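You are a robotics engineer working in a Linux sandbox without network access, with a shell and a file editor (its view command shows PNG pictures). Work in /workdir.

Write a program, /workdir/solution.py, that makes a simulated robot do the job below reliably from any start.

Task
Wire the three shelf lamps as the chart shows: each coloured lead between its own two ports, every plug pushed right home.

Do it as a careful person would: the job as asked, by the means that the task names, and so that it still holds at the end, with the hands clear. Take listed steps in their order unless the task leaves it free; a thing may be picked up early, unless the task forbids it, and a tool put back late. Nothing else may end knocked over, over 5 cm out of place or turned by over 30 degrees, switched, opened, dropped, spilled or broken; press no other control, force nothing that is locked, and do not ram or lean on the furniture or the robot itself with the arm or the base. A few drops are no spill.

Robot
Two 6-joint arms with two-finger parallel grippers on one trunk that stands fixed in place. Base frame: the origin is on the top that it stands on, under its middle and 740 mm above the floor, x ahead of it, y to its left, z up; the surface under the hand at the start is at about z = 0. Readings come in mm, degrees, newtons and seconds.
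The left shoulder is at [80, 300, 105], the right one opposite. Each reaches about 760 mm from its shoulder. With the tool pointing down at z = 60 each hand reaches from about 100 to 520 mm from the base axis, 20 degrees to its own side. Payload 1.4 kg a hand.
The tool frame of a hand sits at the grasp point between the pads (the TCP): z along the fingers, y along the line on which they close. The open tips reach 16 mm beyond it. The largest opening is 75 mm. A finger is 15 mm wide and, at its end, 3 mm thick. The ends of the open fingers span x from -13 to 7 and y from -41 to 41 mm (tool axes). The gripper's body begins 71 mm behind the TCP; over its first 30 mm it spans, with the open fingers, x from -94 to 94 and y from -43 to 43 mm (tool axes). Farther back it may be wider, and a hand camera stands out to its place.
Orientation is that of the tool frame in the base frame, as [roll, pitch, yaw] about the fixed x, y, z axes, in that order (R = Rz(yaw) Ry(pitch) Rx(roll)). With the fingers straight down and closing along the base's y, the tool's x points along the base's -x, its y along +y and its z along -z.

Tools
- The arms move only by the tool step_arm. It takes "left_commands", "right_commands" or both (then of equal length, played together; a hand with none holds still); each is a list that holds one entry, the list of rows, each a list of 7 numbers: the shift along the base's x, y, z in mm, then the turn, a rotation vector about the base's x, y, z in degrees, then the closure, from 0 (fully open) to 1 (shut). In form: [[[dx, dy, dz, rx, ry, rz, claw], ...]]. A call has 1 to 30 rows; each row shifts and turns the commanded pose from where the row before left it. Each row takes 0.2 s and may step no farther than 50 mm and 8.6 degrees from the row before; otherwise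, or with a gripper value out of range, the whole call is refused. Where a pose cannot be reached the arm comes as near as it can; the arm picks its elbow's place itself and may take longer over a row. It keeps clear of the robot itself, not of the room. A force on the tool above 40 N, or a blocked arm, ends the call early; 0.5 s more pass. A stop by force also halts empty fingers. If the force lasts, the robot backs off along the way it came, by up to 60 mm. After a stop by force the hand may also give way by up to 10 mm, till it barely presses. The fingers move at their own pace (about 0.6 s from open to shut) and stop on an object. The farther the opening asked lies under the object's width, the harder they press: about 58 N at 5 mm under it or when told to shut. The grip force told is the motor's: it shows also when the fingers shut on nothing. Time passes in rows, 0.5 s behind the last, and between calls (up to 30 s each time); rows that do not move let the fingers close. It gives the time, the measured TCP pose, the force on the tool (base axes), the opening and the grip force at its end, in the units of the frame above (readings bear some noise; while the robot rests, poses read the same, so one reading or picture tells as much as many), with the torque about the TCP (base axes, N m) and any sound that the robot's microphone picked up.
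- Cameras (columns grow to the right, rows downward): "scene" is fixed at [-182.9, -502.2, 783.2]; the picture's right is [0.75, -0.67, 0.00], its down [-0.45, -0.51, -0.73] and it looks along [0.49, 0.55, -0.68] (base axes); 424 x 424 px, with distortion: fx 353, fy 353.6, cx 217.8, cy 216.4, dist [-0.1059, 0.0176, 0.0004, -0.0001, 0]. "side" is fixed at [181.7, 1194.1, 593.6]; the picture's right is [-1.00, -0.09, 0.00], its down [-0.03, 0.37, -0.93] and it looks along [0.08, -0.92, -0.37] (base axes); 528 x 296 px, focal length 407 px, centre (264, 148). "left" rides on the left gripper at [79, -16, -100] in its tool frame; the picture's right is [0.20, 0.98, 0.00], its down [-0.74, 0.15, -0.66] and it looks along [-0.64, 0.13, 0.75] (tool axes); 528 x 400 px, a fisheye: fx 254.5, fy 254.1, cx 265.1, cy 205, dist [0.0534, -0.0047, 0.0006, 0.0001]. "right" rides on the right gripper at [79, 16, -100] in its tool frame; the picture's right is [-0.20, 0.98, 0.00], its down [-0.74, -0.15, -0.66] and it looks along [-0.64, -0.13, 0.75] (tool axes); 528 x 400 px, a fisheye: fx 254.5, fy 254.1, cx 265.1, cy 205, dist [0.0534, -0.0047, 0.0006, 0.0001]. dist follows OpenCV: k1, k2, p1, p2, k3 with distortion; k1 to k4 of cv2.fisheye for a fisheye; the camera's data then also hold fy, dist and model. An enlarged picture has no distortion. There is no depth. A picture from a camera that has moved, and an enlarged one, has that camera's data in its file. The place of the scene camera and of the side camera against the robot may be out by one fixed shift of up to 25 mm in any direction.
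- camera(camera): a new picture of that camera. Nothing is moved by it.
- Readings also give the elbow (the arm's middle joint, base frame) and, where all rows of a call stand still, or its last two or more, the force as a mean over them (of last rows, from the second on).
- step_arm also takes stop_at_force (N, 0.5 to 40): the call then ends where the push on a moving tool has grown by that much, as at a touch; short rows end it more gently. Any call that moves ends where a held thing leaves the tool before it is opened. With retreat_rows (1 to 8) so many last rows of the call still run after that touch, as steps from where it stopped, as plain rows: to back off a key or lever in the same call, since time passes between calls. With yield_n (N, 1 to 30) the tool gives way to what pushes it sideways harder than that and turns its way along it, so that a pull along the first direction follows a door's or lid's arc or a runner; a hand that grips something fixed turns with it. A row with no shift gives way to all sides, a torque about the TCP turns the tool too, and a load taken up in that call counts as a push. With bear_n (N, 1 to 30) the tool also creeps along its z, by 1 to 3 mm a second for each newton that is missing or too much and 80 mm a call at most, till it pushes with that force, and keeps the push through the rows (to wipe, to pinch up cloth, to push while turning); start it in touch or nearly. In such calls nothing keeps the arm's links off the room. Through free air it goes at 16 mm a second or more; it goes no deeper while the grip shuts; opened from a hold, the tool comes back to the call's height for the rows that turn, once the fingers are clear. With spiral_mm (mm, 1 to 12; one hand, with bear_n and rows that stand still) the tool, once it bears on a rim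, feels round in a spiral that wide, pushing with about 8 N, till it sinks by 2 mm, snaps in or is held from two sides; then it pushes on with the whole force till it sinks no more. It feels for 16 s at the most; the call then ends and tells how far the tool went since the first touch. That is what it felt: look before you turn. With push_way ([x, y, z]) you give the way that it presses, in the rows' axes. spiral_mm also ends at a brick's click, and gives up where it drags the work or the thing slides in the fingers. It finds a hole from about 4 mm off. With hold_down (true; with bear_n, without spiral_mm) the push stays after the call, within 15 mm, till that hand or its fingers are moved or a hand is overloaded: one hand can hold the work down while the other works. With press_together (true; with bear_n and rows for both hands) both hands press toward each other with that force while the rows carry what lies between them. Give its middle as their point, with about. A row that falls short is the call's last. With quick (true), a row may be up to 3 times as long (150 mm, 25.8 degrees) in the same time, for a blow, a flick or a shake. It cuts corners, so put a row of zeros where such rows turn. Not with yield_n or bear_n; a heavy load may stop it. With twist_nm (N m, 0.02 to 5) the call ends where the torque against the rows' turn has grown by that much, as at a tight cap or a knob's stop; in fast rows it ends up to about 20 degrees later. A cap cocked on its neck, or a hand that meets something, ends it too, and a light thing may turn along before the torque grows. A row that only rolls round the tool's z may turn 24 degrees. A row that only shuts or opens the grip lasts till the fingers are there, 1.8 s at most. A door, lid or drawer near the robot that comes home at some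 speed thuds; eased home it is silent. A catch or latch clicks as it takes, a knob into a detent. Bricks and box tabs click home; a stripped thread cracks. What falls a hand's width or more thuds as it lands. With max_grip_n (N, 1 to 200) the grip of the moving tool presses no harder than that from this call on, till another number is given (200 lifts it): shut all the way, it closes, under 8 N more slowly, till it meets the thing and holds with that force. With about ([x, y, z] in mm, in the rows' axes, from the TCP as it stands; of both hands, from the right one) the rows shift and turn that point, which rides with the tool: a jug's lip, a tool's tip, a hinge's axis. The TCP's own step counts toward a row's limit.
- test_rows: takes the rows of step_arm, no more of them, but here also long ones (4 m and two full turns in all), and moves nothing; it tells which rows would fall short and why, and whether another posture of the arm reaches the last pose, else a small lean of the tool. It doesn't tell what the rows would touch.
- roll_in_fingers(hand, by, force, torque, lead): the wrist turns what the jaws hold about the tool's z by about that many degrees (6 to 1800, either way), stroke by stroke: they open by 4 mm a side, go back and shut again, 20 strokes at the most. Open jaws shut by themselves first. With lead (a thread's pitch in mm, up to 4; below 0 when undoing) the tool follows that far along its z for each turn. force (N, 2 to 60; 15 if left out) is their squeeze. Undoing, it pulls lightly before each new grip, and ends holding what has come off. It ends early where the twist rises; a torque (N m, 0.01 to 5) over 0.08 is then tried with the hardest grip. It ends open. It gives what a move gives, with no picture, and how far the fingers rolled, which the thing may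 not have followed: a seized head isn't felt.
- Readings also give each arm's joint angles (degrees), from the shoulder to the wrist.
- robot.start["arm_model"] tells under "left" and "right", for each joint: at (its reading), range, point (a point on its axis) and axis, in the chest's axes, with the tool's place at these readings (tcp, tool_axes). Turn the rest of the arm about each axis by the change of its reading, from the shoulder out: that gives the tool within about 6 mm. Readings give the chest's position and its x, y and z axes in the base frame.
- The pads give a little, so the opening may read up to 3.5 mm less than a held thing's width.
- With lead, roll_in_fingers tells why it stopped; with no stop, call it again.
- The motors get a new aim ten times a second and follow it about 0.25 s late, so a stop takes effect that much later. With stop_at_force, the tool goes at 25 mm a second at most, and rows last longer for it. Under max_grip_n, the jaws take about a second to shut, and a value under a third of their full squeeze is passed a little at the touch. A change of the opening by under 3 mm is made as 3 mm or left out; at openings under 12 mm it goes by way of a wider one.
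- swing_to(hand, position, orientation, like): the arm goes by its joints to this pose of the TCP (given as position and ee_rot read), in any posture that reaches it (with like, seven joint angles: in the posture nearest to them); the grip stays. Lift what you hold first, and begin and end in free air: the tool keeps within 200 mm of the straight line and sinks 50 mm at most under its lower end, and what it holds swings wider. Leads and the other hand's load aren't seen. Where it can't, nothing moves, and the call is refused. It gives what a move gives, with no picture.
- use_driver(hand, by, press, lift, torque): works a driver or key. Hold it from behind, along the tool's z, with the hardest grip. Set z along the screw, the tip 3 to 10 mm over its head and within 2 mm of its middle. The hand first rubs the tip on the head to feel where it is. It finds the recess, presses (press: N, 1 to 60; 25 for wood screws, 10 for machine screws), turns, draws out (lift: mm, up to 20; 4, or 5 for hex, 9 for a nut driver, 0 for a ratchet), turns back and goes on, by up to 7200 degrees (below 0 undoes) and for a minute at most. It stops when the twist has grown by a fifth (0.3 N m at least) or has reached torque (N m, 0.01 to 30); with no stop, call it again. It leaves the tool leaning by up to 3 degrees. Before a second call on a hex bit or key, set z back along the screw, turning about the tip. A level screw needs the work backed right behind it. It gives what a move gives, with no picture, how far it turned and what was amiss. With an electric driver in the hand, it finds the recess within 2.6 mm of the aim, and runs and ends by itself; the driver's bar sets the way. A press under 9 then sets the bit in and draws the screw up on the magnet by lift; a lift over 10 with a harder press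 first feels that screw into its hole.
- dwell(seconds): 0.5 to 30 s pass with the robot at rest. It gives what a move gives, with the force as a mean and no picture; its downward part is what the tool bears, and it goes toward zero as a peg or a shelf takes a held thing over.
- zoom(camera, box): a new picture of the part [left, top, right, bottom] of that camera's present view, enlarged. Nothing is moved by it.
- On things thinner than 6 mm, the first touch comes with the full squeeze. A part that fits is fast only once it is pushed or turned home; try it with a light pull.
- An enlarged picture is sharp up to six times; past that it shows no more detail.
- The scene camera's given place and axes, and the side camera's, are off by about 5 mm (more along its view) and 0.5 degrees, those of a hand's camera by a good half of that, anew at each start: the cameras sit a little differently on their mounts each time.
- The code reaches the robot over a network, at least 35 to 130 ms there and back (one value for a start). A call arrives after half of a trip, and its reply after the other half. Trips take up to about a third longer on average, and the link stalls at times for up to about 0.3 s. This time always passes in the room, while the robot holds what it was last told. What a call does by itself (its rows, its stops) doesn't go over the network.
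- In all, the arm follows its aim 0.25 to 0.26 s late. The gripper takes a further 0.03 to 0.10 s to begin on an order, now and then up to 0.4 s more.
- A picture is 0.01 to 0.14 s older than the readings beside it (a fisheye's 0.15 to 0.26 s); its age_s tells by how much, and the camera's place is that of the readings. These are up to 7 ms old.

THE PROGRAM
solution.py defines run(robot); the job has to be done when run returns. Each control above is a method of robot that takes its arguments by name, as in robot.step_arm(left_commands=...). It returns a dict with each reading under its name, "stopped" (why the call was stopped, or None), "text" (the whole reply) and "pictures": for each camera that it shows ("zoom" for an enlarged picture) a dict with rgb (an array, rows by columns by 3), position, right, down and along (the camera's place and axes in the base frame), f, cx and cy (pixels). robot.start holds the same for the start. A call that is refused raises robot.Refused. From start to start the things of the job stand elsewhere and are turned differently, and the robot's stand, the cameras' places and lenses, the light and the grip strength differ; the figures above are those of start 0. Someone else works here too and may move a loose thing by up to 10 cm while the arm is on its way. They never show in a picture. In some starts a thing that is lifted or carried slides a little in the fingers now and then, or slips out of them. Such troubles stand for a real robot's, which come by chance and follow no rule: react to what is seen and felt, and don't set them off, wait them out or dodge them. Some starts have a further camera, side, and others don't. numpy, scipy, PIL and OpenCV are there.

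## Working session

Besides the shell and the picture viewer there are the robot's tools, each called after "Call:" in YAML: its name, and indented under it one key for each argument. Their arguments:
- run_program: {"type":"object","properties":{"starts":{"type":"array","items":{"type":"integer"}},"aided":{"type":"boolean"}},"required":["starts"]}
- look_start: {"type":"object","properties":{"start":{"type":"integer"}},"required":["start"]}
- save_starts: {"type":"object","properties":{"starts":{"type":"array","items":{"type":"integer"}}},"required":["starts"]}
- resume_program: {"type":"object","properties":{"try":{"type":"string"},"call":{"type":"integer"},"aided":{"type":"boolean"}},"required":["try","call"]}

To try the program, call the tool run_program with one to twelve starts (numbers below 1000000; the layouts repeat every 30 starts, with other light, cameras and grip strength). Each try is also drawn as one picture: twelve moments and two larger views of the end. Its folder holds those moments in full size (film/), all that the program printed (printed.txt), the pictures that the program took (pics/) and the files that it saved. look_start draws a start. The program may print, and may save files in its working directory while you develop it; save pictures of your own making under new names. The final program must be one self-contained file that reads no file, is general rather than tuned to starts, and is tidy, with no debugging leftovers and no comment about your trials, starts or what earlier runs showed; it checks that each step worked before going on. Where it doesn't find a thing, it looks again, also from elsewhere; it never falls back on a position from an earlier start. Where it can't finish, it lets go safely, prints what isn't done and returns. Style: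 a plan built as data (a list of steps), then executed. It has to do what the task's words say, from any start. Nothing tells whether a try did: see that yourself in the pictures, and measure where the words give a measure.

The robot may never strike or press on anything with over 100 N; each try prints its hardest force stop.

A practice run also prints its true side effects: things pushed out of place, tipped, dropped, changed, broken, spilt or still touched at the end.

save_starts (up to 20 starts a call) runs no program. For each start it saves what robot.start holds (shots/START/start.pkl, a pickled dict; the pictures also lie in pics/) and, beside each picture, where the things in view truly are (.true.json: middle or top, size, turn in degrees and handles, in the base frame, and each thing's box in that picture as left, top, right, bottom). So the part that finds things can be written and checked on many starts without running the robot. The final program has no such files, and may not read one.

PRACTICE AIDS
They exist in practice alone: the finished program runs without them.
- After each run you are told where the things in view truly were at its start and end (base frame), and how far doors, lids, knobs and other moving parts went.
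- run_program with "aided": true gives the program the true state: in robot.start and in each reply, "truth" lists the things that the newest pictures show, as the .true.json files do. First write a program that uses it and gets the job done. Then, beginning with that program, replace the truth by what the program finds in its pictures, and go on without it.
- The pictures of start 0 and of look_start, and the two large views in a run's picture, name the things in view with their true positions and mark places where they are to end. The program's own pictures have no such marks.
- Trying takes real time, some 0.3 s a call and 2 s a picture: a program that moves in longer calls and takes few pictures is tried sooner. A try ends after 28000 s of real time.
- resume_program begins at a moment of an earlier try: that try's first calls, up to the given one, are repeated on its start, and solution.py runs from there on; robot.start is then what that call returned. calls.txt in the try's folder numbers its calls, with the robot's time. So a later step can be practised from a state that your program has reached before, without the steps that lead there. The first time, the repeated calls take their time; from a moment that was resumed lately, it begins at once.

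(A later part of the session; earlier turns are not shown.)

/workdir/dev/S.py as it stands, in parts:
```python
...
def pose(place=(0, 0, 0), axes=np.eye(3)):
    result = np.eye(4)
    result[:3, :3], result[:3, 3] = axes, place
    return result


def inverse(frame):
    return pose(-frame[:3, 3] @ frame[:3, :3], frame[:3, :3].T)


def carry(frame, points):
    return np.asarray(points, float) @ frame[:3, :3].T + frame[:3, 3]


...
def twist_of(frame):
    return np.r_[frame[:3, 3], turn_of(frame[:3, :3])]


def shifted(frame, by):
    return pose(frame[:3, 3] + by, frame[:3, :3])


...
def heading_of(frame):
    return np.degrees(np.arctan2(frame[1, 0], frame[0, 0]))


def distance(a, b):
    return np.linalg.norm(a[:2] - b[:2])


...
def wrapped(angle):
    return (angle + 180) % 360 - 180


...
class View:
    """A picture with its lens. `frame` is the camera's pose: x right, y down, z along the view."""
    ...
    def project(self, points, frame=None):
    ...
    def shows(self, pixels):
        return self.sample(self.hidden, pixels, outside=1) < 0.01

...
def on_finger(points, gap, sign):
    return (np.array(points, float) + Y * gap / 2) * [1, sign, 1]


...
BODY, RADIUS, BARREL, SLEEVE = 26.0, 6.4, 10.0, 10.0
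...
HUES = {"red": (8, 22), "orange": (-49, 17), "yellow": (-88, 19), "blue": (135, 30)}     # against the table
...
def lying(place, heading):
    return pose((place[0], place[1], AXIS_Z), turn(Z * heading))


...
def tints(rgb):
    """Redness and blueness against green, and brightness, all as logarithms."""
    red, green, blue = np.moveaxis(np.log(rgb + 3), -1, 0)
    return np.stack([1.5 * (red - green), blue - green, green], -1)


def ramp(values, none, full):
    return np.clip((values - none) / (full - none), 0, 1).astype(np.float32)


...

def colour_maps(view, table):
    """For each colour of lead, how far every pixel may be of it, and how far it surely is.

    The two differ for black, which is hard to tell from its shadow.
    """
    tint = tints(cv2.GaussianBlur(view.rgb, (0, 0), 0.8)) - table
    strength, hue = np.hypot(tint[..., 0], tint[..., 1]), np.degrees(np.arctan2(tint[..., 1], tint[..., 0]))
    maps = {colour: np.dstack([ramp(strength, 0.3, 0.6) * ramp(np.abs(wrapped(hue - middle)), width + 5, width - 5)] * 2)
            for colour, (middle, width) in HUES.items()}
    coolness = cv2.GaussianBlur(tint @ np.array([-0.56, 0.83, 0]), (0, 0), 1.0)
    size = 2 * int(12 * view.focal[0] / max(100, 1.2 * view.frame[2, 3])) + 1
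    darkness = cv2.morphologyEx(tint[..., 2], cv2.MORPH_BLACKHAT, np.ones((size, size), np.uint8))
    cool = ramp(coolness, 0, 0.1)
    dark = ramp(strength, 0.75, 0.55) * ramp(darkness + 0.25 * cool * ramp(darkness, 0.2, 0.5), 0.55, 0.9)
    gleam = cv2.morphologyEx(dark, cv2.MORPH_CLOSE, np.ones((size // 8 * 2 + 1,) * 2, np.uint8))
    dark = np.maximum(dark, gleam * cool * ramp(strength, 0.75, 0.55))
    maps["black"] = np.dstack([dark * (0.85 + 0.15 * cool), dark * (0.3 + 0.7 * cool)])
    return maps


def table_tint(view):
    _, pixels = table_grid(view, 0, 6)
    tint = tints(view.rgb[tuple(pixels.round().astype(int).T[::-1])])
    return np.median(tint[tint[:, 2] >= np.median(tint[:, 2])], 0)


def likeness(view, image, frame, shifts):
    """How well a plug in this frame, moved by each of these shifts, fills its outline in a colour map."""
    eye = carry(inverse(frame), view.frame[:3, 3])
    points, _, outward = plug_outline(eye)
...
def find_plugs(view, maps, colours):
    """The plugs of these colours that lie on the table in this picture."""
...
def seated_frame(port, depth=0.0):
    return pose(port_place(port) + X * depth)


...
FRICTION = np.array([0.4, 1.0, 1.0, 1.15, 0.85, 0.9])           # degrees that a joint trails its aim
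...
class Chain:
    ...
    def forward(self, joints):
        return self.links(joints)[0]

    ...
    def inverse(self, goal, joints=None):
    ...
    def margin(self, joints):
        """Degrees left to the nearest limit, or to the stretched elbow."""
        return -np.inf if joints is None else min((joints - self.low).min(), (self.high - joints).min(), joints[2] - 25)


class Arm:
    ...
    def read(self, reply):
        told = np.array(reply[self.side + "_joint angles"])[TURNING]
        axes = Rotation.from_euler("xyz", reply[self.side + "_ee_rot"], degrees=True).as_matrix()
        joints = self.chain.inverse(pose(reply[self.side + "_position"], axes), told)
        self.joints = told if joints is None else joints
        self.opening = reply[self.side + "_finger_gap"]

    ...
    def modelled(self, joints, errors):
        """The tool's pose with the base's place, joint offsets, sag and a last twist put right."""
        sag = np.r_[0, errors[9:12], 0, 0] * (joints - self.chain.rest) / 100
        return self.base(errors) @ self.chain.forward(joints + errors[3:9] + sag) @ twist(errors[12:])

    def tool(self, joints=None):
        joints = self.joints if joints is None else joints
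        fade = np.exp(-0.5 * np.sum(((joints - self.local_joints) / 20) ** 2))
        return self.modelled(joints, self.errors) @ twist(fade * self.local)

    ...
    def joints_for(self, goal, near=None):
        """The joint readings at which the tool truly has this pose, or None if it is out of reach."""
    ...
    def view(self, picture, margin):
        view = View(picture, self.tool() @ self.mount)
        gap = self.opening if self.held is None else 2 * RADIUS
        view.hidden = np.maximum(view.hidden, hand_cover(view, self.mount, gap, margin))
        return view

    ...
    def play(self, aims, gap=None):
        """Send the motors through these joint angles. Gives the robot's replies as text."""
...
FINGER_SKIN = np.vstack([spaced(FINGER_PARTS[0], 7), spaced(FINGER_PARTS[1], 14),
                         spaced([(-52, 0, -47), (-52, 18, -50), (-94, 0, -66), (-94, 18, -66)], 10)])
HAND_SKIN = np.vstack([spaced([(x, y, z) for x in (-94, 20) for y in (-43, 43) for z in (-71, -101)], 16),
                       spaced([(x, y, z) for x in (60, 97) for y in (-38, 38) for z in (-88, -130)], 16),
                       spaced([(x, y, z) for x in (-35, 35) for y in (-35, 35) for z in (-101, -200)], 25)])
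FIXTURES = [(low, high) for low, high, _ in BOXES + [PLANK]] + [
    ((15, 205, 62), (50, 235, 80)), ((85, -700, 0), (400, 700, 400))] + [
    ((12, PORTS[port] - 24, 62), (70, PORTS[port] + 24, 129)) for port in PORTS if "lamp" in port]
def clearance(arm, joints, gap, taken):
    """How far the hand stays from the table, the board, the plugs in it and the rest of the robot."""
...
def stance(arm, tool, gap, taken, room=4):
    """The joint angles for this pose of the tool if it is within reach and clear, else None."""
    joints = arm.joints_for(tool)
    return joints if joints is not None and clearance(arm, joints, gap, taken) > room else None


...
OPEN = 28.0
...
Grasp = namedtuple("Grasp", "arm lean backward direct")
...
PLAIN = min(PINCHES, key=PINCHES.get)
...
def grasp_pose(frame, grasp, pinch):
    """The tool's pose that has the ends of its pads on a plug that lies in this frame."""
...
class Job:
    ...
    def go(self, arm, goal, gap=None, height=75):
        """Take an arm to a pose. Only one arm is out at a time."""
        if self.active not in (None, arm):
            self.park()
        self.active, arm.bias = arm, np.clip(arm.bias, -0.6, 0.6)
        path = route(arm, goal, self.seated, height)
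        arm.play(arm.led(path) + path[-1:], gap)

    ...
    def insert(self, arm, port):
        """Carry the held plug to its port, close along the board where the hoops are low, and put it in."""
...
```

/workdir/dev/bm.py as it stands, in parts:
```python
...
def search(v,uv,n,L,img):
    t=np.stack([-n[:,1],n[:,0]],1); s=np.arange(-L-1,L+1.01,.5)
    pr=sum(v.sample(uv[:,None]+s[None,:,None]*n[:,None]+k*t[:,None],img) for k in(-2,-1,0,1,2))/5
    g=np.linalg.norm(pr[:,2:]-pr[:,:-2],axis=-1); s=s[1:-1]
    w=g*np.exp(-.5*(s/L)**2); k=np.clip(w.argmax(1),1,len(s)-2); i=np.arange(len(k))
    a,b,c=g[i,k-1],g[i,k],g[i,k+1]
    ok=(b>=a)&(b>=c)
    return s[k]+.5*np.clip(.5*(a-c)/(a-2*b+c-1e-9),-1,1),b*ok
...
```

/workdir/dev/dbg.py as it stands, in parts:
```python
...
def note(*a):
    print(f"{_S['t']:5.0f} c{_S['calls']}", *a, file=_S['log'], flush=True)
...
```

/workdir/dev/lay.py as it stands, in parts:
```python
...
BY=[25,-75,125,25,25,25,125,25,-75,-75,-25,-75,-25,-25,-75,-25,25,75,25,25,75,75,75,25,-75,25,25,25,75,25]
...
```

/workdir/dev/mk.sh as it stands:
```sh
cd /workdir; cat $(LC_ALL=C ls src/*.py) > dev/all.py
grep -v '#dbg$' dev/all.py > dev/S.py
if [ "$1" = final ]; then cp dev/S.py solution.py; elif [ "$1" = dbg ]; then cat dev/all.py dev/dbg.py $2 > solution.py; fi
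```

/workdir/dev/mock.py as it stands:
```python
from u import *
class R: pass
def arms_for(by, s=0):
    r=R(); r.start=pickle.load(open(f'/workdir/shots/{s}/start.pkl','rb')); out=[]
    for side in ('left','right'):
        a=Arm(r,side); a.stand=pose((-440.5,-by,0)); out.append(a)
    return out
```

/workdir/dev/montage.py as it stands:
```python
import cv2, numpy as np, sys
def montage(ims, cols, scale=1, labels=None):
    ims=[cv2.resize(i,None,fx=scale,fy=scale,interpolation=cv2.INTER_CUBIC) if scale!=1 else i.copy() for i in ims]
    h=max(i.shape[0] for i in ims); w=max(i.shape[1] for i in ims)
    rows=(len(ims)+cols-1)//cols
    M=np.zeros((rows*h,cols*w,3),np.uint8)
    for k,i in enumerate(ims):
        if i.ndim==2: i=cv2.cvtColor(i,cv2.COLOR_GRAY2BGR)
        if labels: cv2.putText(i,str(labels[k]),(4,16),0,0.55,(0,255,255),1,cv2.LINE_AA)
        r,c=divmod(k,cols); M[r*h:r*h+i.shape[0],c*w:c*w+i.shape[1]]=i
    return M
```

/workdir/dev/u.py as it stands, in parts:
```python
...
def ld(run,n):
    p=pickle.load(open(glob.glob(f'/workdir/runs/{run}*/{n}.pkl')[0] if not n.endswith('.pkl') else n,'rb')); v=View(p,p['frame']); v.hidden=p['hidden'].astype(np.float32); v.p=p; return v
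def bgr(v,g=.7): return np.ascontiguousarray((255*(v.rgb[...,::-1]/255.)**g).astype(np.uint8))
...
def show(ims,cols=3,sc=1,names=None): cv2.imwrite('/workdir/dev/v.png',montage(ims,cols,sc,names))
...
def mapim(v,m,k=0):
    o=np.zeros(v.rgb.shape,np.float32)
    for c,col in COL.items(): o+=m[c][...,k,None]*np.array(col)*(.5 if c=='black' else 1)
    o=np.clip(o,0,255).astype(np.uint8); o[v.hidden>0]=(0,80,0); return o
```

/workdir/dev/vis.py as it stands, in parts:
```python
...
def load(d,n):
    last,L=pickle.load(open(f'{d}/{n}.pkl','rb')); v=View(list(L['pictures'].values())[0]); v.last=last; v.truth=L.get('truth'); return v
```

View /workdir/dev/v.png

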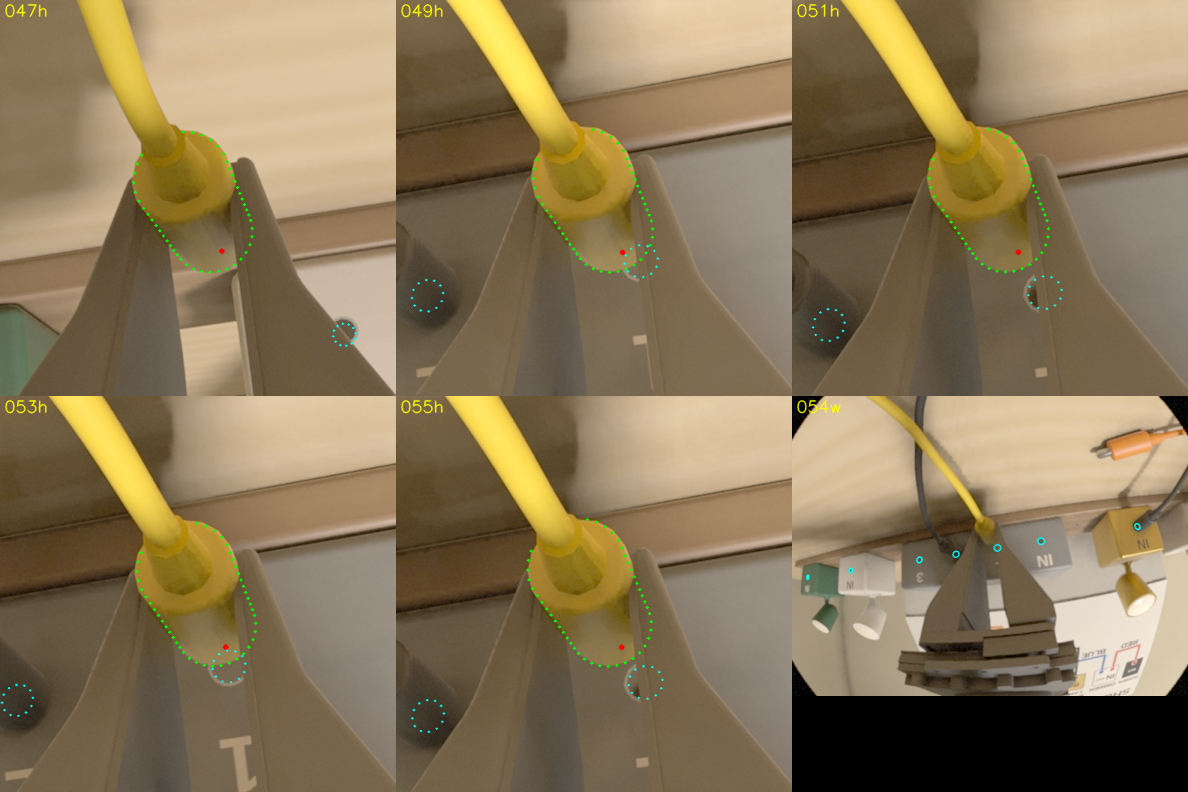

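```bash
cd /workdir; cat > dev/x6.py <<'E'


def _run(robot):
    from scipy.optimize import lsq_linear
    job = Job(robot)
    np.set_printoptions(precision=2)
    frame = lying((-100, 0), 0)
    for side, y in (("right", 30), ("right", -250), ("left", 20)):
        arm = job.arms[side == "right"]
        arm.stand = pose(-475 * X)
        arm.held = inverse(grasp_pose(frame, Grasp(arm, 35, False, True), PLAIN)) @ frame
        goal = pose((-48, y, 70)) @ inverse(arm.held)
        job.go(arm, shifted(goal, -12 * X), 0)
        arm.bias = np.zeros(6)
        end, start = (arm.joints_for(shifted(goal, -back * X), arm.joints) for back in (0, 12))
        way = np.where(end >= start, 1.0, -1.0)
        note("##", side, y, "end", end, "travel", end - start)
        start = end - way * np.maximum(np.abs(end - start), 0.7)
        def miss():
            return carry(arm.tool() @ arm.held, X * BARREL) - carry(goal @ arm.held, X * BARREL)
        for name, swing in (("A", 1.6), ("B", 3.0)):
            lead = 0.8 * way * FRICTION
            for k in range(4):
                arm.play([start + lead - swing * way * FRICTION] * 3 + list(np.linspace(start, end, 7) + lead))
                note(name, miss(), "short", (end - arm.joints) * way, "lead", lead * way)
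                lead += (0.75 if k == 0 else 0.5) * np.clip(end - arm.joints, -2, 2)
        for rep in range(2):
            lead = 0.8 * way * FRICTION
            aim = start + lead
            arm.play([start + lead - 3 * way * FRICTION] * 3 + list(np.linspace(start - way * FRICTION, start, 4) + lead))
            note("C0", "short", (start - arm.joints) * way)
            for k in range(8):
                before = arm.joints
                aim = aim + way * (0.15 if rep == 0 else 0.35)
                arm.play([aim] * 2)
                note("C", "moved", (arm.joints - before) * way, "lag", (aim - arm.joints) * way)
        arm.held = None
E
sh dev/mk.sh dbg dev/x6.py
```

```text
(no output)
```

Call:
run_program:
  starts: [21,1]

```text
start 21: the program ran to its end; ended at 136 s after 82 calls; force stops 0; side effects: none; picture: runs/023_start21/film.png
truly, at the start (base frame, mm): red lead middle [245.0, 189.0, 4.0]; red barrel plug middle [329.0, 270.0, 6.0], turned -67.0 degrees; red barrel plug middle [371.0, 193.0, 7.0], turned -72.0 degrees; blue lead middle [223.0, 255.0, 3.0]; blue barrel plug middle [326.0, 321.0, 7.0], turned -79.0 degrees; blue barrel plug middle [343.0, 233.0, 7.0], turned -80.0 degrees; yellow lead middle [202.0, -225.0, 3.0]; yellow barrel plug middle [314.0, -174.0, 7.0], turned -87.0 degrees; yellow barrel plug middle [318.0, -264.0, 7.0], turned -87.0 degrees; black lead middle [206.0, -54.0, 3.0]; black barrel plug middle [327.0, -32.0, 7.0], turned -101.0 degrees; black barrel plug middle [309.0, -121.0, 7.0], turned -101.0 degrees; orange lead middle [234.0, 179.0, 6.0]; orange barrel plug middle [366.0, 119.0, 6.0], turned -122.0 degrees; orange barrel plug middle [250.0, 73.0, 7.0], turned -139.0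 degrees; wiring chart middle [638.0, 73.0, 178.0], turned -91.0 degrees
truly, at the end (base frame, mm): red lead middle [245.0, 189.0, 4.0]; red barrel plug middle [329.0, 270.0, 6.0], turned -67.0 degrees; red barrel plug middle [371.0, 193.0, 7.0], turned -72.0 degrees; blue lead middle [223.0, 255.0, 3.0]; blue barrel plug middle [326.0, 321.0, 7.0], turned -79.0 degrees; blue barrel plug middle [343.0, 233.0, 7.0], turned -80.0 degrees; yellow lead middle [202.0, -225.0, 3.0]; yellow barrel plug middle [314.0, -174.0, 7.0], turned -87.0 degrees; yellow barrel plug middle [318.0, -264.0, 7.0], turned -87.0 degrees; black lead middle [206.0, -54.0, 3.0]; black barrel plug middle [327.0, -32.0, 7.0], turned -101.0 degrees; black barrel plug middle [309.0, -121.0, 7.0], turned -101.0 degrees; orange lead middle [234.0, 179.0, 6.0]; orange barrel plug middle [366.0, 119.0, 6.0], turned -122.0 degrees; orange barrel plug middle [250.0, 73.0, 7.0], turned -139.0 degrees; wiring chart middle [638.0, 73.0, 178.0], turned -91.0 degrees

start 1: the program ran to its end; ended at 140 s after 82 calls; force stops 0; side effects: none; picture: runs/023_start1/film.png
truly, at the start (base frame, mm): red lead middle [243.0, 54.0, 3.0]; red barrel plug middle [342.0, 126.0, 7.0], turned -75.0 degrees; red barrel plug middle [364.0, 39.0, 7.0], turned -75.0 degrees; blue lead middle [159.0, 139.0, 3.0]; blue barrel plug middle [234.0, 236.0, 7.0], turned -59.0 degrees; blue barrel plug middle [280.0, 159.0, 7.0], turned -59.0 degrees; yellow lead middle [270.0, -404.0, 3.0]; yellow barrel plug middle [382.0, -354.0, 7.0], turned -88.0 degrees; yellow barrel plug middle [386.0, -444.0, 7.0], turned -88.0 degrees; black lead middle [234.0, -129.0, 4.0]; black barrel plug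 middle [351.0, -92.0, 6.0], turned -94.0 degrees; black barrel plug middle [345.0, -182.0, 6.0], turned -94.0 degrees; orange lead middle [222.0, -61.0, 3.0]; orange barrel plug middle [344.0, -45.0, 7.0], turned -104.0 degrees; orange barrel plug middle [322.0, -132.0, 7.0], turned -104.0 degrees; wiring chart middle [643.0, -82.0, 178.0], turned -86.0 degrees
truly, at the end (base frame, mm): red lead middle [243.0, 54.0, 3.0]; red barrel plug middle [342.0, 126.0, 7.0], turned -75.0 degrees; red barrel plug middle [364.0, 39.0, 7.0], turned -75.0 degrees; blue lead middle [159.0, 139.0, 3.0]; blue barrel plug middle [234.0, 236.0, 7.0], turned -59.0 degrees; blue barrel plug middle [280.0, 159.0, 7.0], turned -59.0 degrees; yellow lead middle [270.0, -404.0, 3.0]; yellow barrel plug middle [382.0, -354.0, 7.0], turned -88.0 degrees; yellow barrel plug middle [386.0, -444.0, 7.0], turned -88.0 degrees; black lead middle [234.0, -129.0, 4.0]; black barrel plug middle [351.0, -92.0, 6.0], turned -94.0 degrees; black barrel plug middle [345.0, -182.0, 6.0], turned -94.0 degrees; orange lead middle [222.0, -61.0, 3.0]; orange barrel plug middle [344.0, -45.0, 7.0], turned -104.0 degrees; orange barrel plug middle [322.0, -132.0, 7.0], turned -104.0 degrees; wiring chart middle [643.0, -82.0, 178.0], turned -86.0 degrees
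```

```bash
cd /workdir; cut -c10- runs/023_start21/log.txt | sed 's/  */ /g; s/\[ /[/g; s/0\./\./g' | head -54; cut -c10- runs/023_start1/log.txt | sed 's/  */ /g; s/\[ /[/g; s/0\./\./g' | head -9
```

```text
## right 30 end [49.12 3.5 78.18 46.71 115.7 43.42] travel [-1.21 1.7 -2.51 .28 -.5 -1.23]
A [-1.62 -.77 2.94] short [.23 .79 .77 .29 .42 .29] lead [.32 .8 .8 .92 .68 .72]
A [.54 -.11 1.22] short [.01 .2 .17 .24 .18 -.03] lead [.49 1.4 1.37 1.14 1. .94]
A [.05 -.39 -.7 ] short [-.1 .07 .24 .22 -.19 -.26] lead [.5 1.49 1.46 1.26 1.09 .93]
A [-.31 .85 .61] short [.1 .04 -.02 .04 .04 .04] lead [.45 1.53 1.58 1.37 .99 .79]
B [-.74 .1 3.28] short [.14 .57 .33 .17 .19 -.06] lead [.32 .8 .8 .92 .68 .72]
B [.46 .08 .98] short [.09 .14 .17 .25 .37 .22] lead [.43 1.23 1.05 1.04 .82 .67]
B [.21 -.29 .87] short [.03 .12 .08 .07 .18 -.11] lead [.48 1.3 1.13 1.17 1.01 .79]
B [-.79 .4 .77] short [.11 .35 .46 .38 .04 -.02] lead [.49 1.37 1.17 1.21 1.1 .73]
 C0 short [.15 -.12 .21 .04 .4 .15]
 C moved [.07 .02 .04 .1 .07 .1 ] lag [.55 .81 1.12 1.01 1.16 .92]
 C moved [.09 -.01 -.02 -.05 .03 .09] lag [.62 .96 1.28 1.2 1.27 .98]
 C moved [.44 -. -.01 -.04 .46 .38] lag [.33 1.12 1.44 1.4 .96 .75]
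 C moved [.05 .05 .1 .1 .1 .18] lag [.43 1.22 1.49 1.45 1.01 .72]
 C moved [.07 .15 .82 .74 -.05 -.14] lag [.51 1.22 .82 .86 1.22 1.01]
 C moved [.06 .01 .01 .01 .14 .13] lag [.6 1.37 .96 1. 1.23 1.02]
 C moved [.29 .13 .16 .08 .23 .46] lag [.46 1.38 .94 1.07 1.15 .71]
 C moved [.09 .21 -.02 -.05 .11 .16] lag [.52 1.32 1.11 1.26 1.19 .7 ]
 C0 short [.07 -.53 .35 .18 .19 .34]
 C moved [.24 .02 .02 -.03 .17 .79] lag [.5 .61 1.48 1.48 1.06 .62]
 C moved [.5 -. .31 .23 .65 .2 ] lag [.34 .96 1.52 1.59 .76 .77]
 C moved [.25 .13 .81 .94 .06 .02] lag [.44 1.18 1.05 1.01 1.05 1.1 ]
 C moved [.41 .01 -.08 -.09 .43 .76] lag [.38 1.52 1.48 1.45 .98 .69]
 C moved [.34 .55 .77 .81 .44 .12] lag [.39 1.32 1.07 .99 .89 .92]
 C moved [.19 .06 .11 .12 .07 .3 ] lag [.55 1.62 1.3 1.21 1.17 .97]
 C moved [.48 .54 .39 .35 .37 .38] lag [.42 1.43 1.26 1.22 1.14 .95]
 C moved [.2 .36 .33 .38 .45 .61] lag [.57 1.41 1.28 1.19 1.04 .68]
 ## right -250 end [9.89 -3.53 121.98 26.95 95.66 8.13] travel [-.42 2.62 -2.38 -.28 -.24 -.35]
 A [-4.12 -.94 -3.15] short [.23 -.03 .21 .75 .54 .21] lead [.32 .8 .8 .92 .68 .72]
 A [-.51 -.05 -.99] short [-.05 .15 .43 -.4 -.11 -.05] lead [.49 .78 .96 1.48 1.08 .87]
 A [-.01 .15 -.29] short [-.03 .07 .19 -.24 -.1 -.03] lead [.47 .85 1.17 1.28 1.03 .85]
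 A [-.15 -.2 .4 ] short [-.04 -.01 -.16 .24 -.04 -.03] lead [.46 .89 1.27 1.17 .98 .83]
 B [-3.46 -1.5 -3.38] short [.03 .09 .54 .2 .33 .09] lead [.32 .8 .8 .92 .68 .72]
 B [-1.67 -.41 -1.06] short [.02 .15 .28 .09 .09 .2 ] lead [.34 .87 1.21 1.07 .93 .79]
 B [-.19 .62 -.91] short [.2 -.29 -.23 .27 .2 -.05] lead [.35 .94 1.35 1.12 .97 .89]
 B [-1.03 .14 .36] short [-.04 .26 .17 .07 -.16 .05] lead [.45 .8 1.23 1.25 1.07 .86]
 C0 short [.15 .15 .32 .69 .57 .39]
 C moved [.17 .04 .12 .31 .49 .26] lag [.46 1.06 1.16 1.45 .9 .99]
 C moved [.11 .21 -.03 .15 .07 .08] lag [.5 1. 1.34 1.44 .98 1.07]
 C moved [.06 .25 .18 .6 .13 .35] lag [.59 .89 1.31 .99 1. .86]
 C moved [.22 -.09 -.1 .13 .11 .19] lag [.52 1.13 1.56 1.01 1.04 .82]
 C moved [.32 .32 .35 -.11 .14 .18] lag [.34 .95 1.35 1.27 1.05 .79]
 C moved [-. .34 .4 -.06 -. -. ] lag [.5 .76 1.11 1.48 1.21 .95]
 C moved [.43 -.06 -.02 .46 .63 .32] lag [.21 .97 1.27 1.17 .73 .77]
 C moved [-.02 .13 .14 -.01 -.01 -.02] lag [.38 .98 1.28 1.33 .89 .94]
 C0 short [.01 -.32 .22 .6 .38 .05]
 C moved [.2 .37 .44 .32 .51 .29] lag [.48 .46 .93 1.54 .89 .83]
 C moved [.25 .11 .11 .64 .16 .44] lag [.58 .7 1.17 1.26 1.08 .74]
 C moved [.66 .3 .5 .11 .74 .57] lag [.27 .75 1.03 1.5 .69 .52]
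 C moved [.12 .18 .04 .64 .05 .06] lag [.5 .93 1.33 1.2 .99 .8 ]
 C moved [.23 .02 -.01 .55 .14 .48] lag [.61 1.26 1.69 1. 1.2 .67]
 C moved [.27 .67 .88 -.08 .15 .23] lag [.69 .93 1.17 1.43 1.41 .79]
 C moved [.71 .29 .18 .31 .88 .43] lag [.33 .99 1.33 1.47 .87 .71]
 C moved [.27 .29 .23 .48 .23 .41] lag [.41 1.05 1.45 1.34 .99 .65]
## right 30 end [49.13 3.52 78.1 46.76 115.71 43.44] travel [-1.21 1.7 -2.51 .28 -.5 -1.23]
A [-2.09 -1.24 2.87] short [.09 .93 .89 .27 -.01 -.15] lead [.32 .8 .8 .92 .68 .72]
A [.39 .19 .01] short [-.02 .06 .14 .24 -. .08] lead [.39 1.5 1.46 1.12 .67 .61]
A [-.51 .96 -.29] short [.16 -.06 .02 .09 .13 -.04] lead [.37 1.53 1.53 1.24 .67 .65]
A [-.09 1.39 .87] short [.16 -.02 -.14 .04 .14 .22] lead [.46 1.5 1.54 1.29 .73 .63]
B [-.24 -.18 4.16] short [.13 1.14 1.25 1.14 .34 -.02] lead [.32 .8 .8 .92 .68 .72]
B [-.41 .64 1.31] short [.12 .03 -.22 -.23 .13 .26] lead [.42 1.65 1.73 1.77 .93 .7 ]
B [-.21 -.16 .61] short [.11 -.08 -.25 -.33 .3 .24] lead [.48 1.66 1.62 1.66 1. .83]
B [-.37 .7 .34] short [.04 -.2 -.48 -.46 -.12 .11] lead [.54 1.62 1.5 1.49 1.15 .96]
```

```bash
cd /workdir; grep -h 'out of reach,' runs/021_start*/log.txt | sed 's/.*can: //; s/[0-9.]\+/N/g' | sort | uniq -c; grep -n -B4 -m1 'out of reach,' runs/021_start0/log.txt | cut -c1-150; for s in 1 25; do grep -B3 -m1 'out of reach,' runs/021_start$s/log.txt | cut -c1-250; done; for s in 0 1 7 21 25; do echo "# $s"; grep -B7 -m1 'no clear way' runs/021_start$s/log.txt | grep -v seen| cut -c1-130; done;  for s in 0 25; do grep -B3 -m1 'slid too far' runs/021_start$s/log.txt | cut -c1-130; done
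```

```text
     40 row N (row N: the arm would meet the robot's body; short by N mm and N degrees)"]
1380- 2618 c1365     pic 393h
1381- 2618 c1365   hold [ 2.1  0.6 -0.8 -0.  -0.4  0.9] 1.0
1382- 2618 c1365   cable on top
1383- 2620 c1366   draw out 25
1384: 2622 c1367     ~ l [-207.5  437.7   29.7] F [4.5, 3.0, -0.1] ["left hand out of reach, approached as far as the arm can: row 4 (row 4: the arm w
 1174 c641     pic 203w
 1174 c641   seen blu[-286.6  286.6]47/0.98
 1174 c641   drag [-315.3  255.7] 48 [ 69.3 -40.    0. ]
 1181 c642     ~ l [-316.7  259.5   54.2] F [1.3, 2.7, 3.1] ["left hand out of reach, approached as far as the arm can: row 19 (row 19: the arm would meet the robot's body; short by 3.0 mm and 0.0 degrees)"]
 2896 c1544   hold [ 0.4  0.3 -0.4 -0.   0.8  0. ] 1.0
 2896 c1544   cable on top
 2898 c1545   draw out 25
 2899 c1546     ~ l [-214.5  111.5   26. ] F [0.9, -3.5, 0.7] ["left hand out of reach, approached as far as the arm can: row 1 (row 1: the arm would meet the robot's body; short by 10.0 mm and 1.0 degrees)"]
# 0
 1483 c761   draw out 25
 1486 c764     pic 223h
 1486 c764   hold [-0.5  0.4 -0.6  0.   2.   1.2] 1.0
 1486 c764   cable on top
 1488 c765 !! another cable lies over the blue plug
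 1490 c767 plan brass lamp splitter 2 splitter 3 splitter in dimmer out
 1490 c767 == put a black plug into brass lamp
 1490 c767 !! the left arm has no clear way
# 1
 1158 c626   fix [-3.  -1.9 -2.2  0.1  0.1 -0.1] 0.83 0
 1158 c626     pic 193w
 1158 c627     pic 194t
 1158 c627   top [-286.1  286.3] 46 0.98 0 0
 1158 c627   pinch Pinch(along=16, gap=28.0, tips=2.5) 0.0
 1158 c627   grasp ('left', (20, False, False))
 1158 c627 !! the left arm has no clear way
# 7
 1362 c707   shut 11.4 plug [-0.1 -0.1 -0.1 -0.   0.5 -0. ] 0.88
 1363 c709     pic 199h
 1363 c709   hold [ 1.3  0.3  1.2  0.  -0.  -0.4] 0.97
 1363 c709   lay [-100. -120.] 90
 1367 c710 !! the right arm can't go that way
 1368 c711 plan splitter 2 brass lamp splitter in dimmer out splitter 3
 1368 c711 == put a black plug into splitter 2
 1368 c711 !! the right arm has no clear way
# 21
 1446 c804   fix [-0.2 -1.6  2.3 -0.3 -0.1  0.3] 0.83 0
 1446 c804     pic 265w
 1459 c809   down [-0.7  1.4  1.5]
 1460 c810   shut 11.1
 1465 c813 !! the orange plug could not be taken
 1468 c815 plan splitter in dimmer out green lamp splitter 3
 1468 c815 == put a blue plug into splitter in
 1468 c815 !! the right arm has no clear way
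# 25
 1622 c846   draw out 34.0
 1625 c849     pic 246h
 1625 c849   hold [ 1.  -0.  -0.2  0.  -0.9 -0.5] 0.83
 1625 c849   cable on top
 1627 c850 !! another cable lies over the blue plug
 1630 c852 plan splitter 2 splitter in dimmer out
 1630 c852 == put a black plug into splitter 2
 1630 c852 !! the left arm has no clear way
  751 c384     pic 116w
  751 c385     pic 117h
  751 c385   hold [ 0.3 -0.1  0.  -0.   0.1  0. ] 0.96
  751 c385 !! the black plug has slid too far in the fingers
  187 c100     pic 032w
  187 c101     pic 033h
  187 c101   hold [ 0.6 -0.  -0.2  0.   0.2  0.2] 0.95
  187 c101 !! the black plug has slid too far in the fingers
```

```bash
cd /workdir/dev; cat >> mock.py <<'E'
def arm_at(run,n):
    v=ld(run,n); a=arms_for(0)[v.p['side']=='right']; a.mount=v.p['mount']; a.joints=v.p['joints']; a.held=v.p['held']; a.opening=a.gap=v.p['gap']
    tool=v.frame@inverse(a.mount); d=(tool@inverse(a.chain.forward(a.joints)))
    a.stand=pose((tool[:3,3]-a.chain.forward(a.joints)[:3,3])*[1,1,0]); a.local_joints=a.joints; a.local=twist_of(inverse(a.modelled(a.joints,a.errors))@tool)
    return a,v
def parts(arm,joints,gap,taken=()):
    tool, base = arm.tool(joints), arm.base()
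    fingers = carry(tool, np.vstack([on_finger(FINGER_SKIN, gap, sign) for sign in (1, -1)])); hand = carry(tool, HAND_SKIN); points = np.vstack([fingers, hand])
    low, high = np.array(FIXTURES).transpose(1, 0, 2)[:, :, None]
    room = np.linalg.norm(np.maximum(0, np.maximum(low - points, points - high)), axis=2).min(1)
    other = -1 if arm.side == "left" else 1
    posts = carry(base, [(60, 300, 0), (60, -300, 0), (0, 0, 0), (180, 330 * other, 0), (300, 330 * other, 0)])
    return dict(room=(room.min().round(1),room.argmin()),hand=hand[:,2].min().round(),posts=(np.linalg.norm(points[:, :2] - posts[:, None, :2], axis=2).min(1) - 70).round(),margin=round(arm.chain.margin(joints),1),joints=joints.round())
E
cat > t17.py <<'E'
from mock import *
a=arms_for(0)[0]; print(a.chain.low,a.chain.high,a.chain.points)
for run,n in (('021_start0','117h'),('021_start25','033h')):
    a,v=arm_at(run,n); print(run,a.side,a.held[:3,3],a.held[:3,0])
    for d in (0,-30):
        g=seated_frame('brass lamp',d)@inverse(a.held); j=a.chain.inverse(inverse(a.base())@g); print(d,parts(a,j,OPEN))
for run,n in (('021_start0','393h'),('021_start0','223h'),('021_start25','246h'),('021_start7','199h')):
    a,v=arm_at(run,n); t=a.tool(); print(run,n,a.side,t[:3,3],t[:3,2],'base',carry(inverse(a.base()),t[:3,3]),parts(a,a.joints,OPEN))
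E
python3 t17.py
```

```text
[-148.  -88.    2.  -88.    2. -118.] [173. 118. 175.  88. 178. 118.] [[ 60.1 299.8  64. ]
 [ 80.1 299.6 104.9]
 [190.9 298.5 344.6]
 [442.9 296.1 355.9]
 [482.6 295.7 282. ]
 [443.1 295.5 246.6]]
021_start0 left [-3.48 -0.27 19.28] [-0.79  0.01  0.61]
0 {'room': (np.float64(0.0), np.int64(2)), 'hand': np.float64(57.0), 'posts': array([180., 376., 217., 362., 350.]), 'margin': np.float64(60.4), 'joints': array([ 30.,  12., 115.,  20., 107.,  24.])}
-30 {'room': (np.float64(29.5), np.int64(2)), 'hand': np.float64(57.0), 'posts': array([155., 362., 189., 357., 348.]), 'margin': np.float64(54.4), 'joints': array([ 32.,   6., 121.,  20., 109.,  26.])}
021_start25 right [-13.82  -0.67  25.16] [-0.83 -0.01  0.56]
0 {'room': (np.float64(8.3), np.int64(9)), 'hand': np.float64(62.0), 'posts': array([188., 361., 212., 130., 106.]), 'margin': np.float64(15.9), 'joints': array([ 54.,  56.,  41.,  61., 117.,  48.])}
-30 {'room': (np.float64(34.0), np.int64(9)), 'hand': np.float64(63.0), 'posts': array([164., 348., 183., 118., 105.]), 'margin': np.float64(27.3), 'joints': array([ 56.,  50.,  52.,  57., 118.,  51.])}
021_start0 393h left [-188.5   438.95   55.09] [ 0.61  0.15 -0.78] base [254.3  460.7   55.09] {'room': (np.float64(178.2), np.int64(6)), 'hand': np.float64(62.0), 'posts': array([ 34., 624., 336., 655., 670.]), 'margin': np.float64(30.5), 'joints': array([-46., -24., 144.,  27.,  72., -31.])}
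021_start0 223h left [-204.41  392.45   47.23] [ 0.57 -0.13 -0.81] base [236.7  413.4   47.23] {'room': (np.float64(188.9), np.int64(0)), 'hand': np.float64(61.0), 'posts': array([ 46., 618., 348., 625., 621.]), 'margin': np.float64(30.2), 'joints': array([-46., -25., 145.,  41.,  61., -57.])}
021_start25 246h left [-155.78  262.37   54.24] [ 0.52 -0.3  -0.8 ] base [285.99 285.97  54.24] {'room': (np.float64(134.6), np.int64(1)), 'hand': np.float64(67.0), 'posts': array([ 11., 508., 279., 501., 490.]), 'margin': np.float64(27.4), 'joints': array([ -6., -32., 148.,  32.,  69., -33.])}
021_start7 199h right [-240.14 -118.04   45.1 ] [-0.02 -0.01 -1.  ] base [203.9  -93.05  45.1 ] {'room': (np.float64(171.6), np.int64(4)), 'hand': np.float64(115.0), 'posts': array([250., 107.,  64., 248., 262.]), 'margin': np.float64(6.0), 'joints': array([ 48.,  -4., 128.,  58.,  93., 112.])}
```

```bash
cd /workdir/dev; grep -E 'errors' ../runs/021_start25/log.txt; cat > t18.py <<'E'
from mock import *
a,v=arm_at('021_start25','033h')
rng=np.random.default_rng(0)
for d in (0,-30):
  r=[]
  for k in range(30):
    g=seated_frame('brass lamp',d)@inverse(a.held); g=shifted(g,rng.normal(0,8,3)); j=a.chain.inverse(inverse(a.base())@g); r.append(None if j is None else int(j[2]))
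  print(r)
print(stance(a,seated_frame('brass lamp',0)@inverse(a.held),OPEN,{'power out','dimmer in'},2), a.joints, a.local)
j=a.joints_for(seated_frame('brass lamp',0)@inverse(a.held)); print(j, clearance(a,j,OPEN,{'power out','dimmer in'}))
E
python3 t18.py
```

```text
   19 c11 left errors [-2.   1.3 -0.2  0.  -0.1  0.5  1.   0.7  1.3  0.8  0.4 -0.   0.3  0.6 -1.8  0.1 -0.1 -0.1]
   42 c23 right errors [-4.6 -4.9 -0.4 -0.1  0.1 -0.5 -2.8 -2.9  0.7  1.   0.2 -0.8  0.   0.1 -0.9  0.4 -0.1  0. ]
[39, 42, 29, 48, 51, 47, 31, 38, 38, 46, 45, 36, 42, 38, 26, 20, None, 43, 42, 46, 44, 41, None, 46, 35, 46, 20, 47, 40, 35]
[46, 50, 56, 51, 55, 57, 56, 51, 51, 43, 45, 57, 55, 58, 44, 39, 51, 48, 56, 53, 54, 56, 54, 56, 50, 54, 40, 47, 54, 58]
[ 54.22  62.5   28.84  69.16 118.6   47.76] [ 56.69  55.9   41.78  63.87 120.    49.62] [ 1.36  0.16  1.98 -3.03  0.21  2.27]
[ 54.22  62.5   28.84  69.16 118.6   47.76] 10.30269746701908
```

```bash
cd /workdir/dev; cat lay.py | head -20; python3 - <<'E'
import pickle
p=pickle.load(open('/workdir/runs/021_start11/019w.pkl','rb')); t=p['truth']; print(type(t)); print([o for o in (t['things'] if isinstance(t,dict) else t)][:3])
E
python3 - <<'E'
import re
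p='/workdir/src/d_plug.py'; s=open(p).read()
old=s[s.index('def colour_maps'):s.index('def table_tint')]
new='''def colour_maps(view, table):
    """For each colour of lead, how far every pixel may be of it, and how far it surely is.

    The two differ for black, which is hard to tell from its shadow. A gleam is a pale streak in
    a strong colour, and is given the colour around it.
    """
    tint = tints(cv2.GaussianBlur(view.rgb, (0, 0), 0.8)) - table
    scale = view.focal[0] / max(100, 1.2 * view.frame[2, 3])

    def closed(image, width):
        return cv2.morphologyEx(image, cv2.MORPH_CLOSE, np.ones((2 * int(width * scale / 2) + 1,) * 2, np.uint8))

    chroma, darkness = tint[..., :2], closed(tint[..., 2], 24) - tint[..., 2]
    strength = np.linalg.norm(chroma, axis=2)
    gleam = (closed(strength, 8) > np.maximum(strength + 0.15, 0.7)) & (strength > 0.15)
    gleam &= closed(tint[..., 2], 8) - tint[..., 2] < 0.1
    around = cv2.GaussianBlur(np.dstack([chroma, 1 + 0 * strength]) * strength[..., None] ** 4, (0, 0), 2 * scale)
    chroma = np.where(gleam[..., None], around[..., :2] / (around[..., 2:] + 1e-6), chroma)
    strength, hue = np.linalg.norm(chroma, axis=2), np.degrees(np.arctan2(chroma[..., 1], chroma[..., 0]))
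    maps = {colour: np.dstack([ramp(strength, 0.3, 0.6) * ramp(np.abs(wrapped(hue - middle)), width + 5, width - 5)] * 2)
            for colour, (middle, width) in HUES.items()}
    cool, grey = ramp(cv2.GaussianBlur(chroma @ np.array([-0.56, 0.83]), (0, 0), 1.0), 0, 0.1), ramp(strength, 0.75, 0.55)
    dark = grey * ramp(darkness + 0.25 * cool * ramp(darkness, 0.2, 0.5), 0.55, 0.9)
    dark = np.maximum(dark, closed(dark, 6) * cool * grey)
    maps["black"] = np.dstack([dark * (0.85 + 0.15 * cool), dark * (0.3 + 0.7 * cool)])
    return maps


'''
s=s.replace(old,new); open(p,'w').write(s)
E
cp S.py S_old.py; sh mk.sh; cat > ev.py <<'E'
import sys,glob,pickle,re,importlib,numpy as np
from multiprocessing import Pool
sys.path.insert(0,'/workdir/dev')
from lay import BY
M=importlib.import_module(sys.argv[1])
def one(f):
    p=pickle.load(open(f,'rb')); v=M.View(p,p['frame']); v.hidden=p['hidden'].astype(np.float32)
    s=int(re.search(r'start(\d+)',f).group(1)); by=BY[s%30]
    t=p['truth']; t=t['things'] if isinstance(t,dict) else t
    T=[(o['name'].split()[0],np.array(o['centre'])-[440.5,by,0],o.get('turn',o.get('yaw',0))+90) for o in t if 'plug' in o['name']]
    P=[q for q in M.find_plugs(v,M.colour_maps(v,M.table_tint(v)),M.COLOURS) if q.score>.62]
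    out=[]
    for c,m,h in T:
        if m[2]>10: continue
        fr=M.lying(m,h); pts=M.carry(fr,[(-32,0,0),(32,0,0),(0,9,0),(0,-9,0),(0,0,0)])
        if v.shows(v.project(pts)).all() and v.scale(m)>1.0:
            q=[q for q in P if q.colour==c and M.distance(q.middle,m)<12]
            out.append((f,c,'hit' if q else 'miss',q[0].score if q else 0,m[:2].round(), abs(M.wrapped(M.heading_of(q[0].frame)-h)) if q else 0))
    for q in P:
        if not any(c==q.colour and M.distance(q.middle,m)<22 and m[2]<14 for c,m,h in T): out.append((f,q.colour,'false',q.score,q.middle[:2].round(),0))
    return out
if __name__=='__main__':
    fs=[]
    for log in sorted(glob.glob(f'/workdir/runs/{sys.argv[2]}/log.txt')):
        L=open(log).read().split('\n'); g=[log[:-7]+a.split()[-1]+'.pkl' for a,b in zip(L,L[1:]) if ' seen' in b and ' pic ' in a]
        fs+=g[::max(1,len(g)//int(sys.argv[3]))]
    R=sum(Pool(2).map(one,fs),[]); pickle.dump(R,open('ev.pkl','wb'))
    from collections import Counter
    print(len(fs),sorted(Counter((c,k) for f,c,k,*_ in R).items()))
    for r in R:
        if r[2]!='hit' and len(sys.argv)>4: print(r[0].split('runs/')[1],*r[1:3],round(r[3],2),r[4])
E
time python3 ev.py S_old '021*' 30; time python3 ev.py S '021*' 30 v
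```

```text
from u import *
import json
BY=[25,-75,125,25,25,25,125,25,-75,-75,-25,-75,-25,-25,-75,-25,25,75,25,25,75,75,75,25,-75,25,25,25,75,25]
COL=dict(red=(0,0,220),blue=(220,80,0),black=(0,0,0),orange=(0,140,255),yellow=(0,210,210))
W={"red": ("power out", "dimmer in"), "blue": ("dimmer out", "splitter in"),"black": ("brass lamp", "splitter 2"),"orange": ("splitter 3", "green lamp"),"yellow": ("splitter 1", "white lamp")}
def layout(s):
    L={}
    for t in json.load(open(f'/workdir/shots/{s}/pics/000_scene.true.json'))['things']:
        c=t['name'].split()[0]
        if 'plug' in t['name']: L.setdefault(c,{}).setdefault('plugs',[]).append(lying((t['centre'][0]-440.5,t['centre'][1]-BY[s]),t['yaw']+90)@pose((13,0,0)))
        elif 'lead' in t['name']: L.setdefault(c,{})['corners']=np.array(t['corners'])[:,:2]-[440.5,BY[s]]
    return L
if __name__=='__main__':
  ims=[]
  for s in range(30):
    k=.36; im=np.full((150,420,3),235,np.uint8); P=lambda p:(int(210-p[1]*k),int(12-p[0]*k))
    for c,ps in W.items():
        for p in ps: cv2.circle(im,P((10,PORTS[p])),4,COL[c],-1)
    for c,d in layout(s).items():
        if 'corners' in d: cv2.polylines(im,[np.array([P(q) for q in d['corners']])],True,COL[c],1,cv2.LINE_AA)
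<class 'list'>
[{'name': 'red lead', 'centre': [219.0, 102.0, 3.0], 'corners': [[187.0, 170.0, 2.0], [156.0, 120.0, 2.0], [263.0, -19.0, 6.0], [317.0, 110.0, 6.0]], 'top_z': 6.0}, {'name': 'red barrel plug', 'centre': [333.0, 97.0, 7.0], 'size': [13.0, 13.0, 46.0], 'yaw': -127.0, 'tilt': 90, 'foot_top_z': [0.0, 13.0]}, {'name': 'red barrel plug', 'centre': [275.0, -35.0, 7.0], 'size': [13.0, 13.0, 46.0], 'yaw': -142.0, 'tilt': 90, 'foot_top_z': [0.0, 13.0]}]
207 [(('black', 'false'), 1), (('black', 'hit'), 48), (('black', 'miss'), 3), (('blue', 'hit'), 73), (('blue', 'miss'), 11), (('orange', 'false'), 2), (('orange', 'hit'), 23), (('orange', 'miss'), 34), (('red', 'hit'), 15), (('yellow', 'hit'), 41)]
207 [(('black', 'false'), 1), (('black', 'hit'), 48), (('black', 'miss'), 3), (('blue', 'hit'), 73), (('blue', 'miss'), 11), (('orange', 'false'), 3), (('orange', 'hit'), 55), (('orange', 'miss'), 2), (('red', 'hit'), 15), (('yellow', 'hit'), 41)]
021_start0/158w.pkl black false 0.66 [-375. -381.]
021_start0/217w.pkl blue miss 0 [-156.  244.]
021_start0/350w.pkl orange miss 0 [ -54. -170.]
021_start1/047w.pkl black miss 0 [-106.  -37.]
021_start1/067w.pkl orange false 0.63 [-166. -395.]
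021_start11/031w.pkl orange false 0.67 [-168. -308.]
021_start11/031w.pkl orange false 0.64 [-178. -288.]
021_start11/132w.pkl blue miss 0 [-202.  295.]
021_start11/137w.pkl blue miss 0 [-202.  295.]
021_start11/147w.pkl blue miss 0 [-202.  295.]
021_start11/153w.pkl blue miss 0 [-202.  295.]
021_start11/167w.pkl blue miss 0 [-202.  295.]
021_start11/177w.pkl blue miss 0 [-202.  295.]
021_start11/196w.pkl blue miss 0 [-202.  295.]
021_start11/210w.pkl blue miss 0 [-202.  295.]
021_start11/249w.pkl blue miss 0 [-202.  295.]
021_start21/630w.pkl orange miss 0 [-214. -111.]
021_start25/053w.pkl blue miss 0 [-120.  233.]
021_start7/064w.pkl black miss 0 [-144. -148.]
021_start7/144w.pkl black miss 0 [-136. -173.]
real	1m38.169s
user	2m18.588s
sys	0m5.899s

real	1m40.267s
user	2m21.658s
sys	0m1.481s
```

```bash
cd /workdir/dev; cat > evs.py <<'E'
from u import *
R=pickle.load(open('ev.pkl','rb')); ims=[];names=[];seen=set()
for f,c,k,s,m,_ in R:
    key=(f.split('/')[-2],c,tuple((m/20).round()))
    if k=='hit' or key in seen: continue
    seen.add(key); v=ld('',f); u=v.project(np.r_[m,6.5]); M=np.float32([[3,0,120-3*u[0]],[0,3,120-3*u[1]]])
    for i in (bgr(v),mapim(v,colour_maps(v,table_tint(v)))): ims.append(cv2.warpAffine(i,M,(240,240))); names.append(f.split('start')[1][:-4]+c[:3]+k[0])
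show(ims[:30],6,.85,names[:30])
E
python3 evs.py
```

```text
(no output)
```

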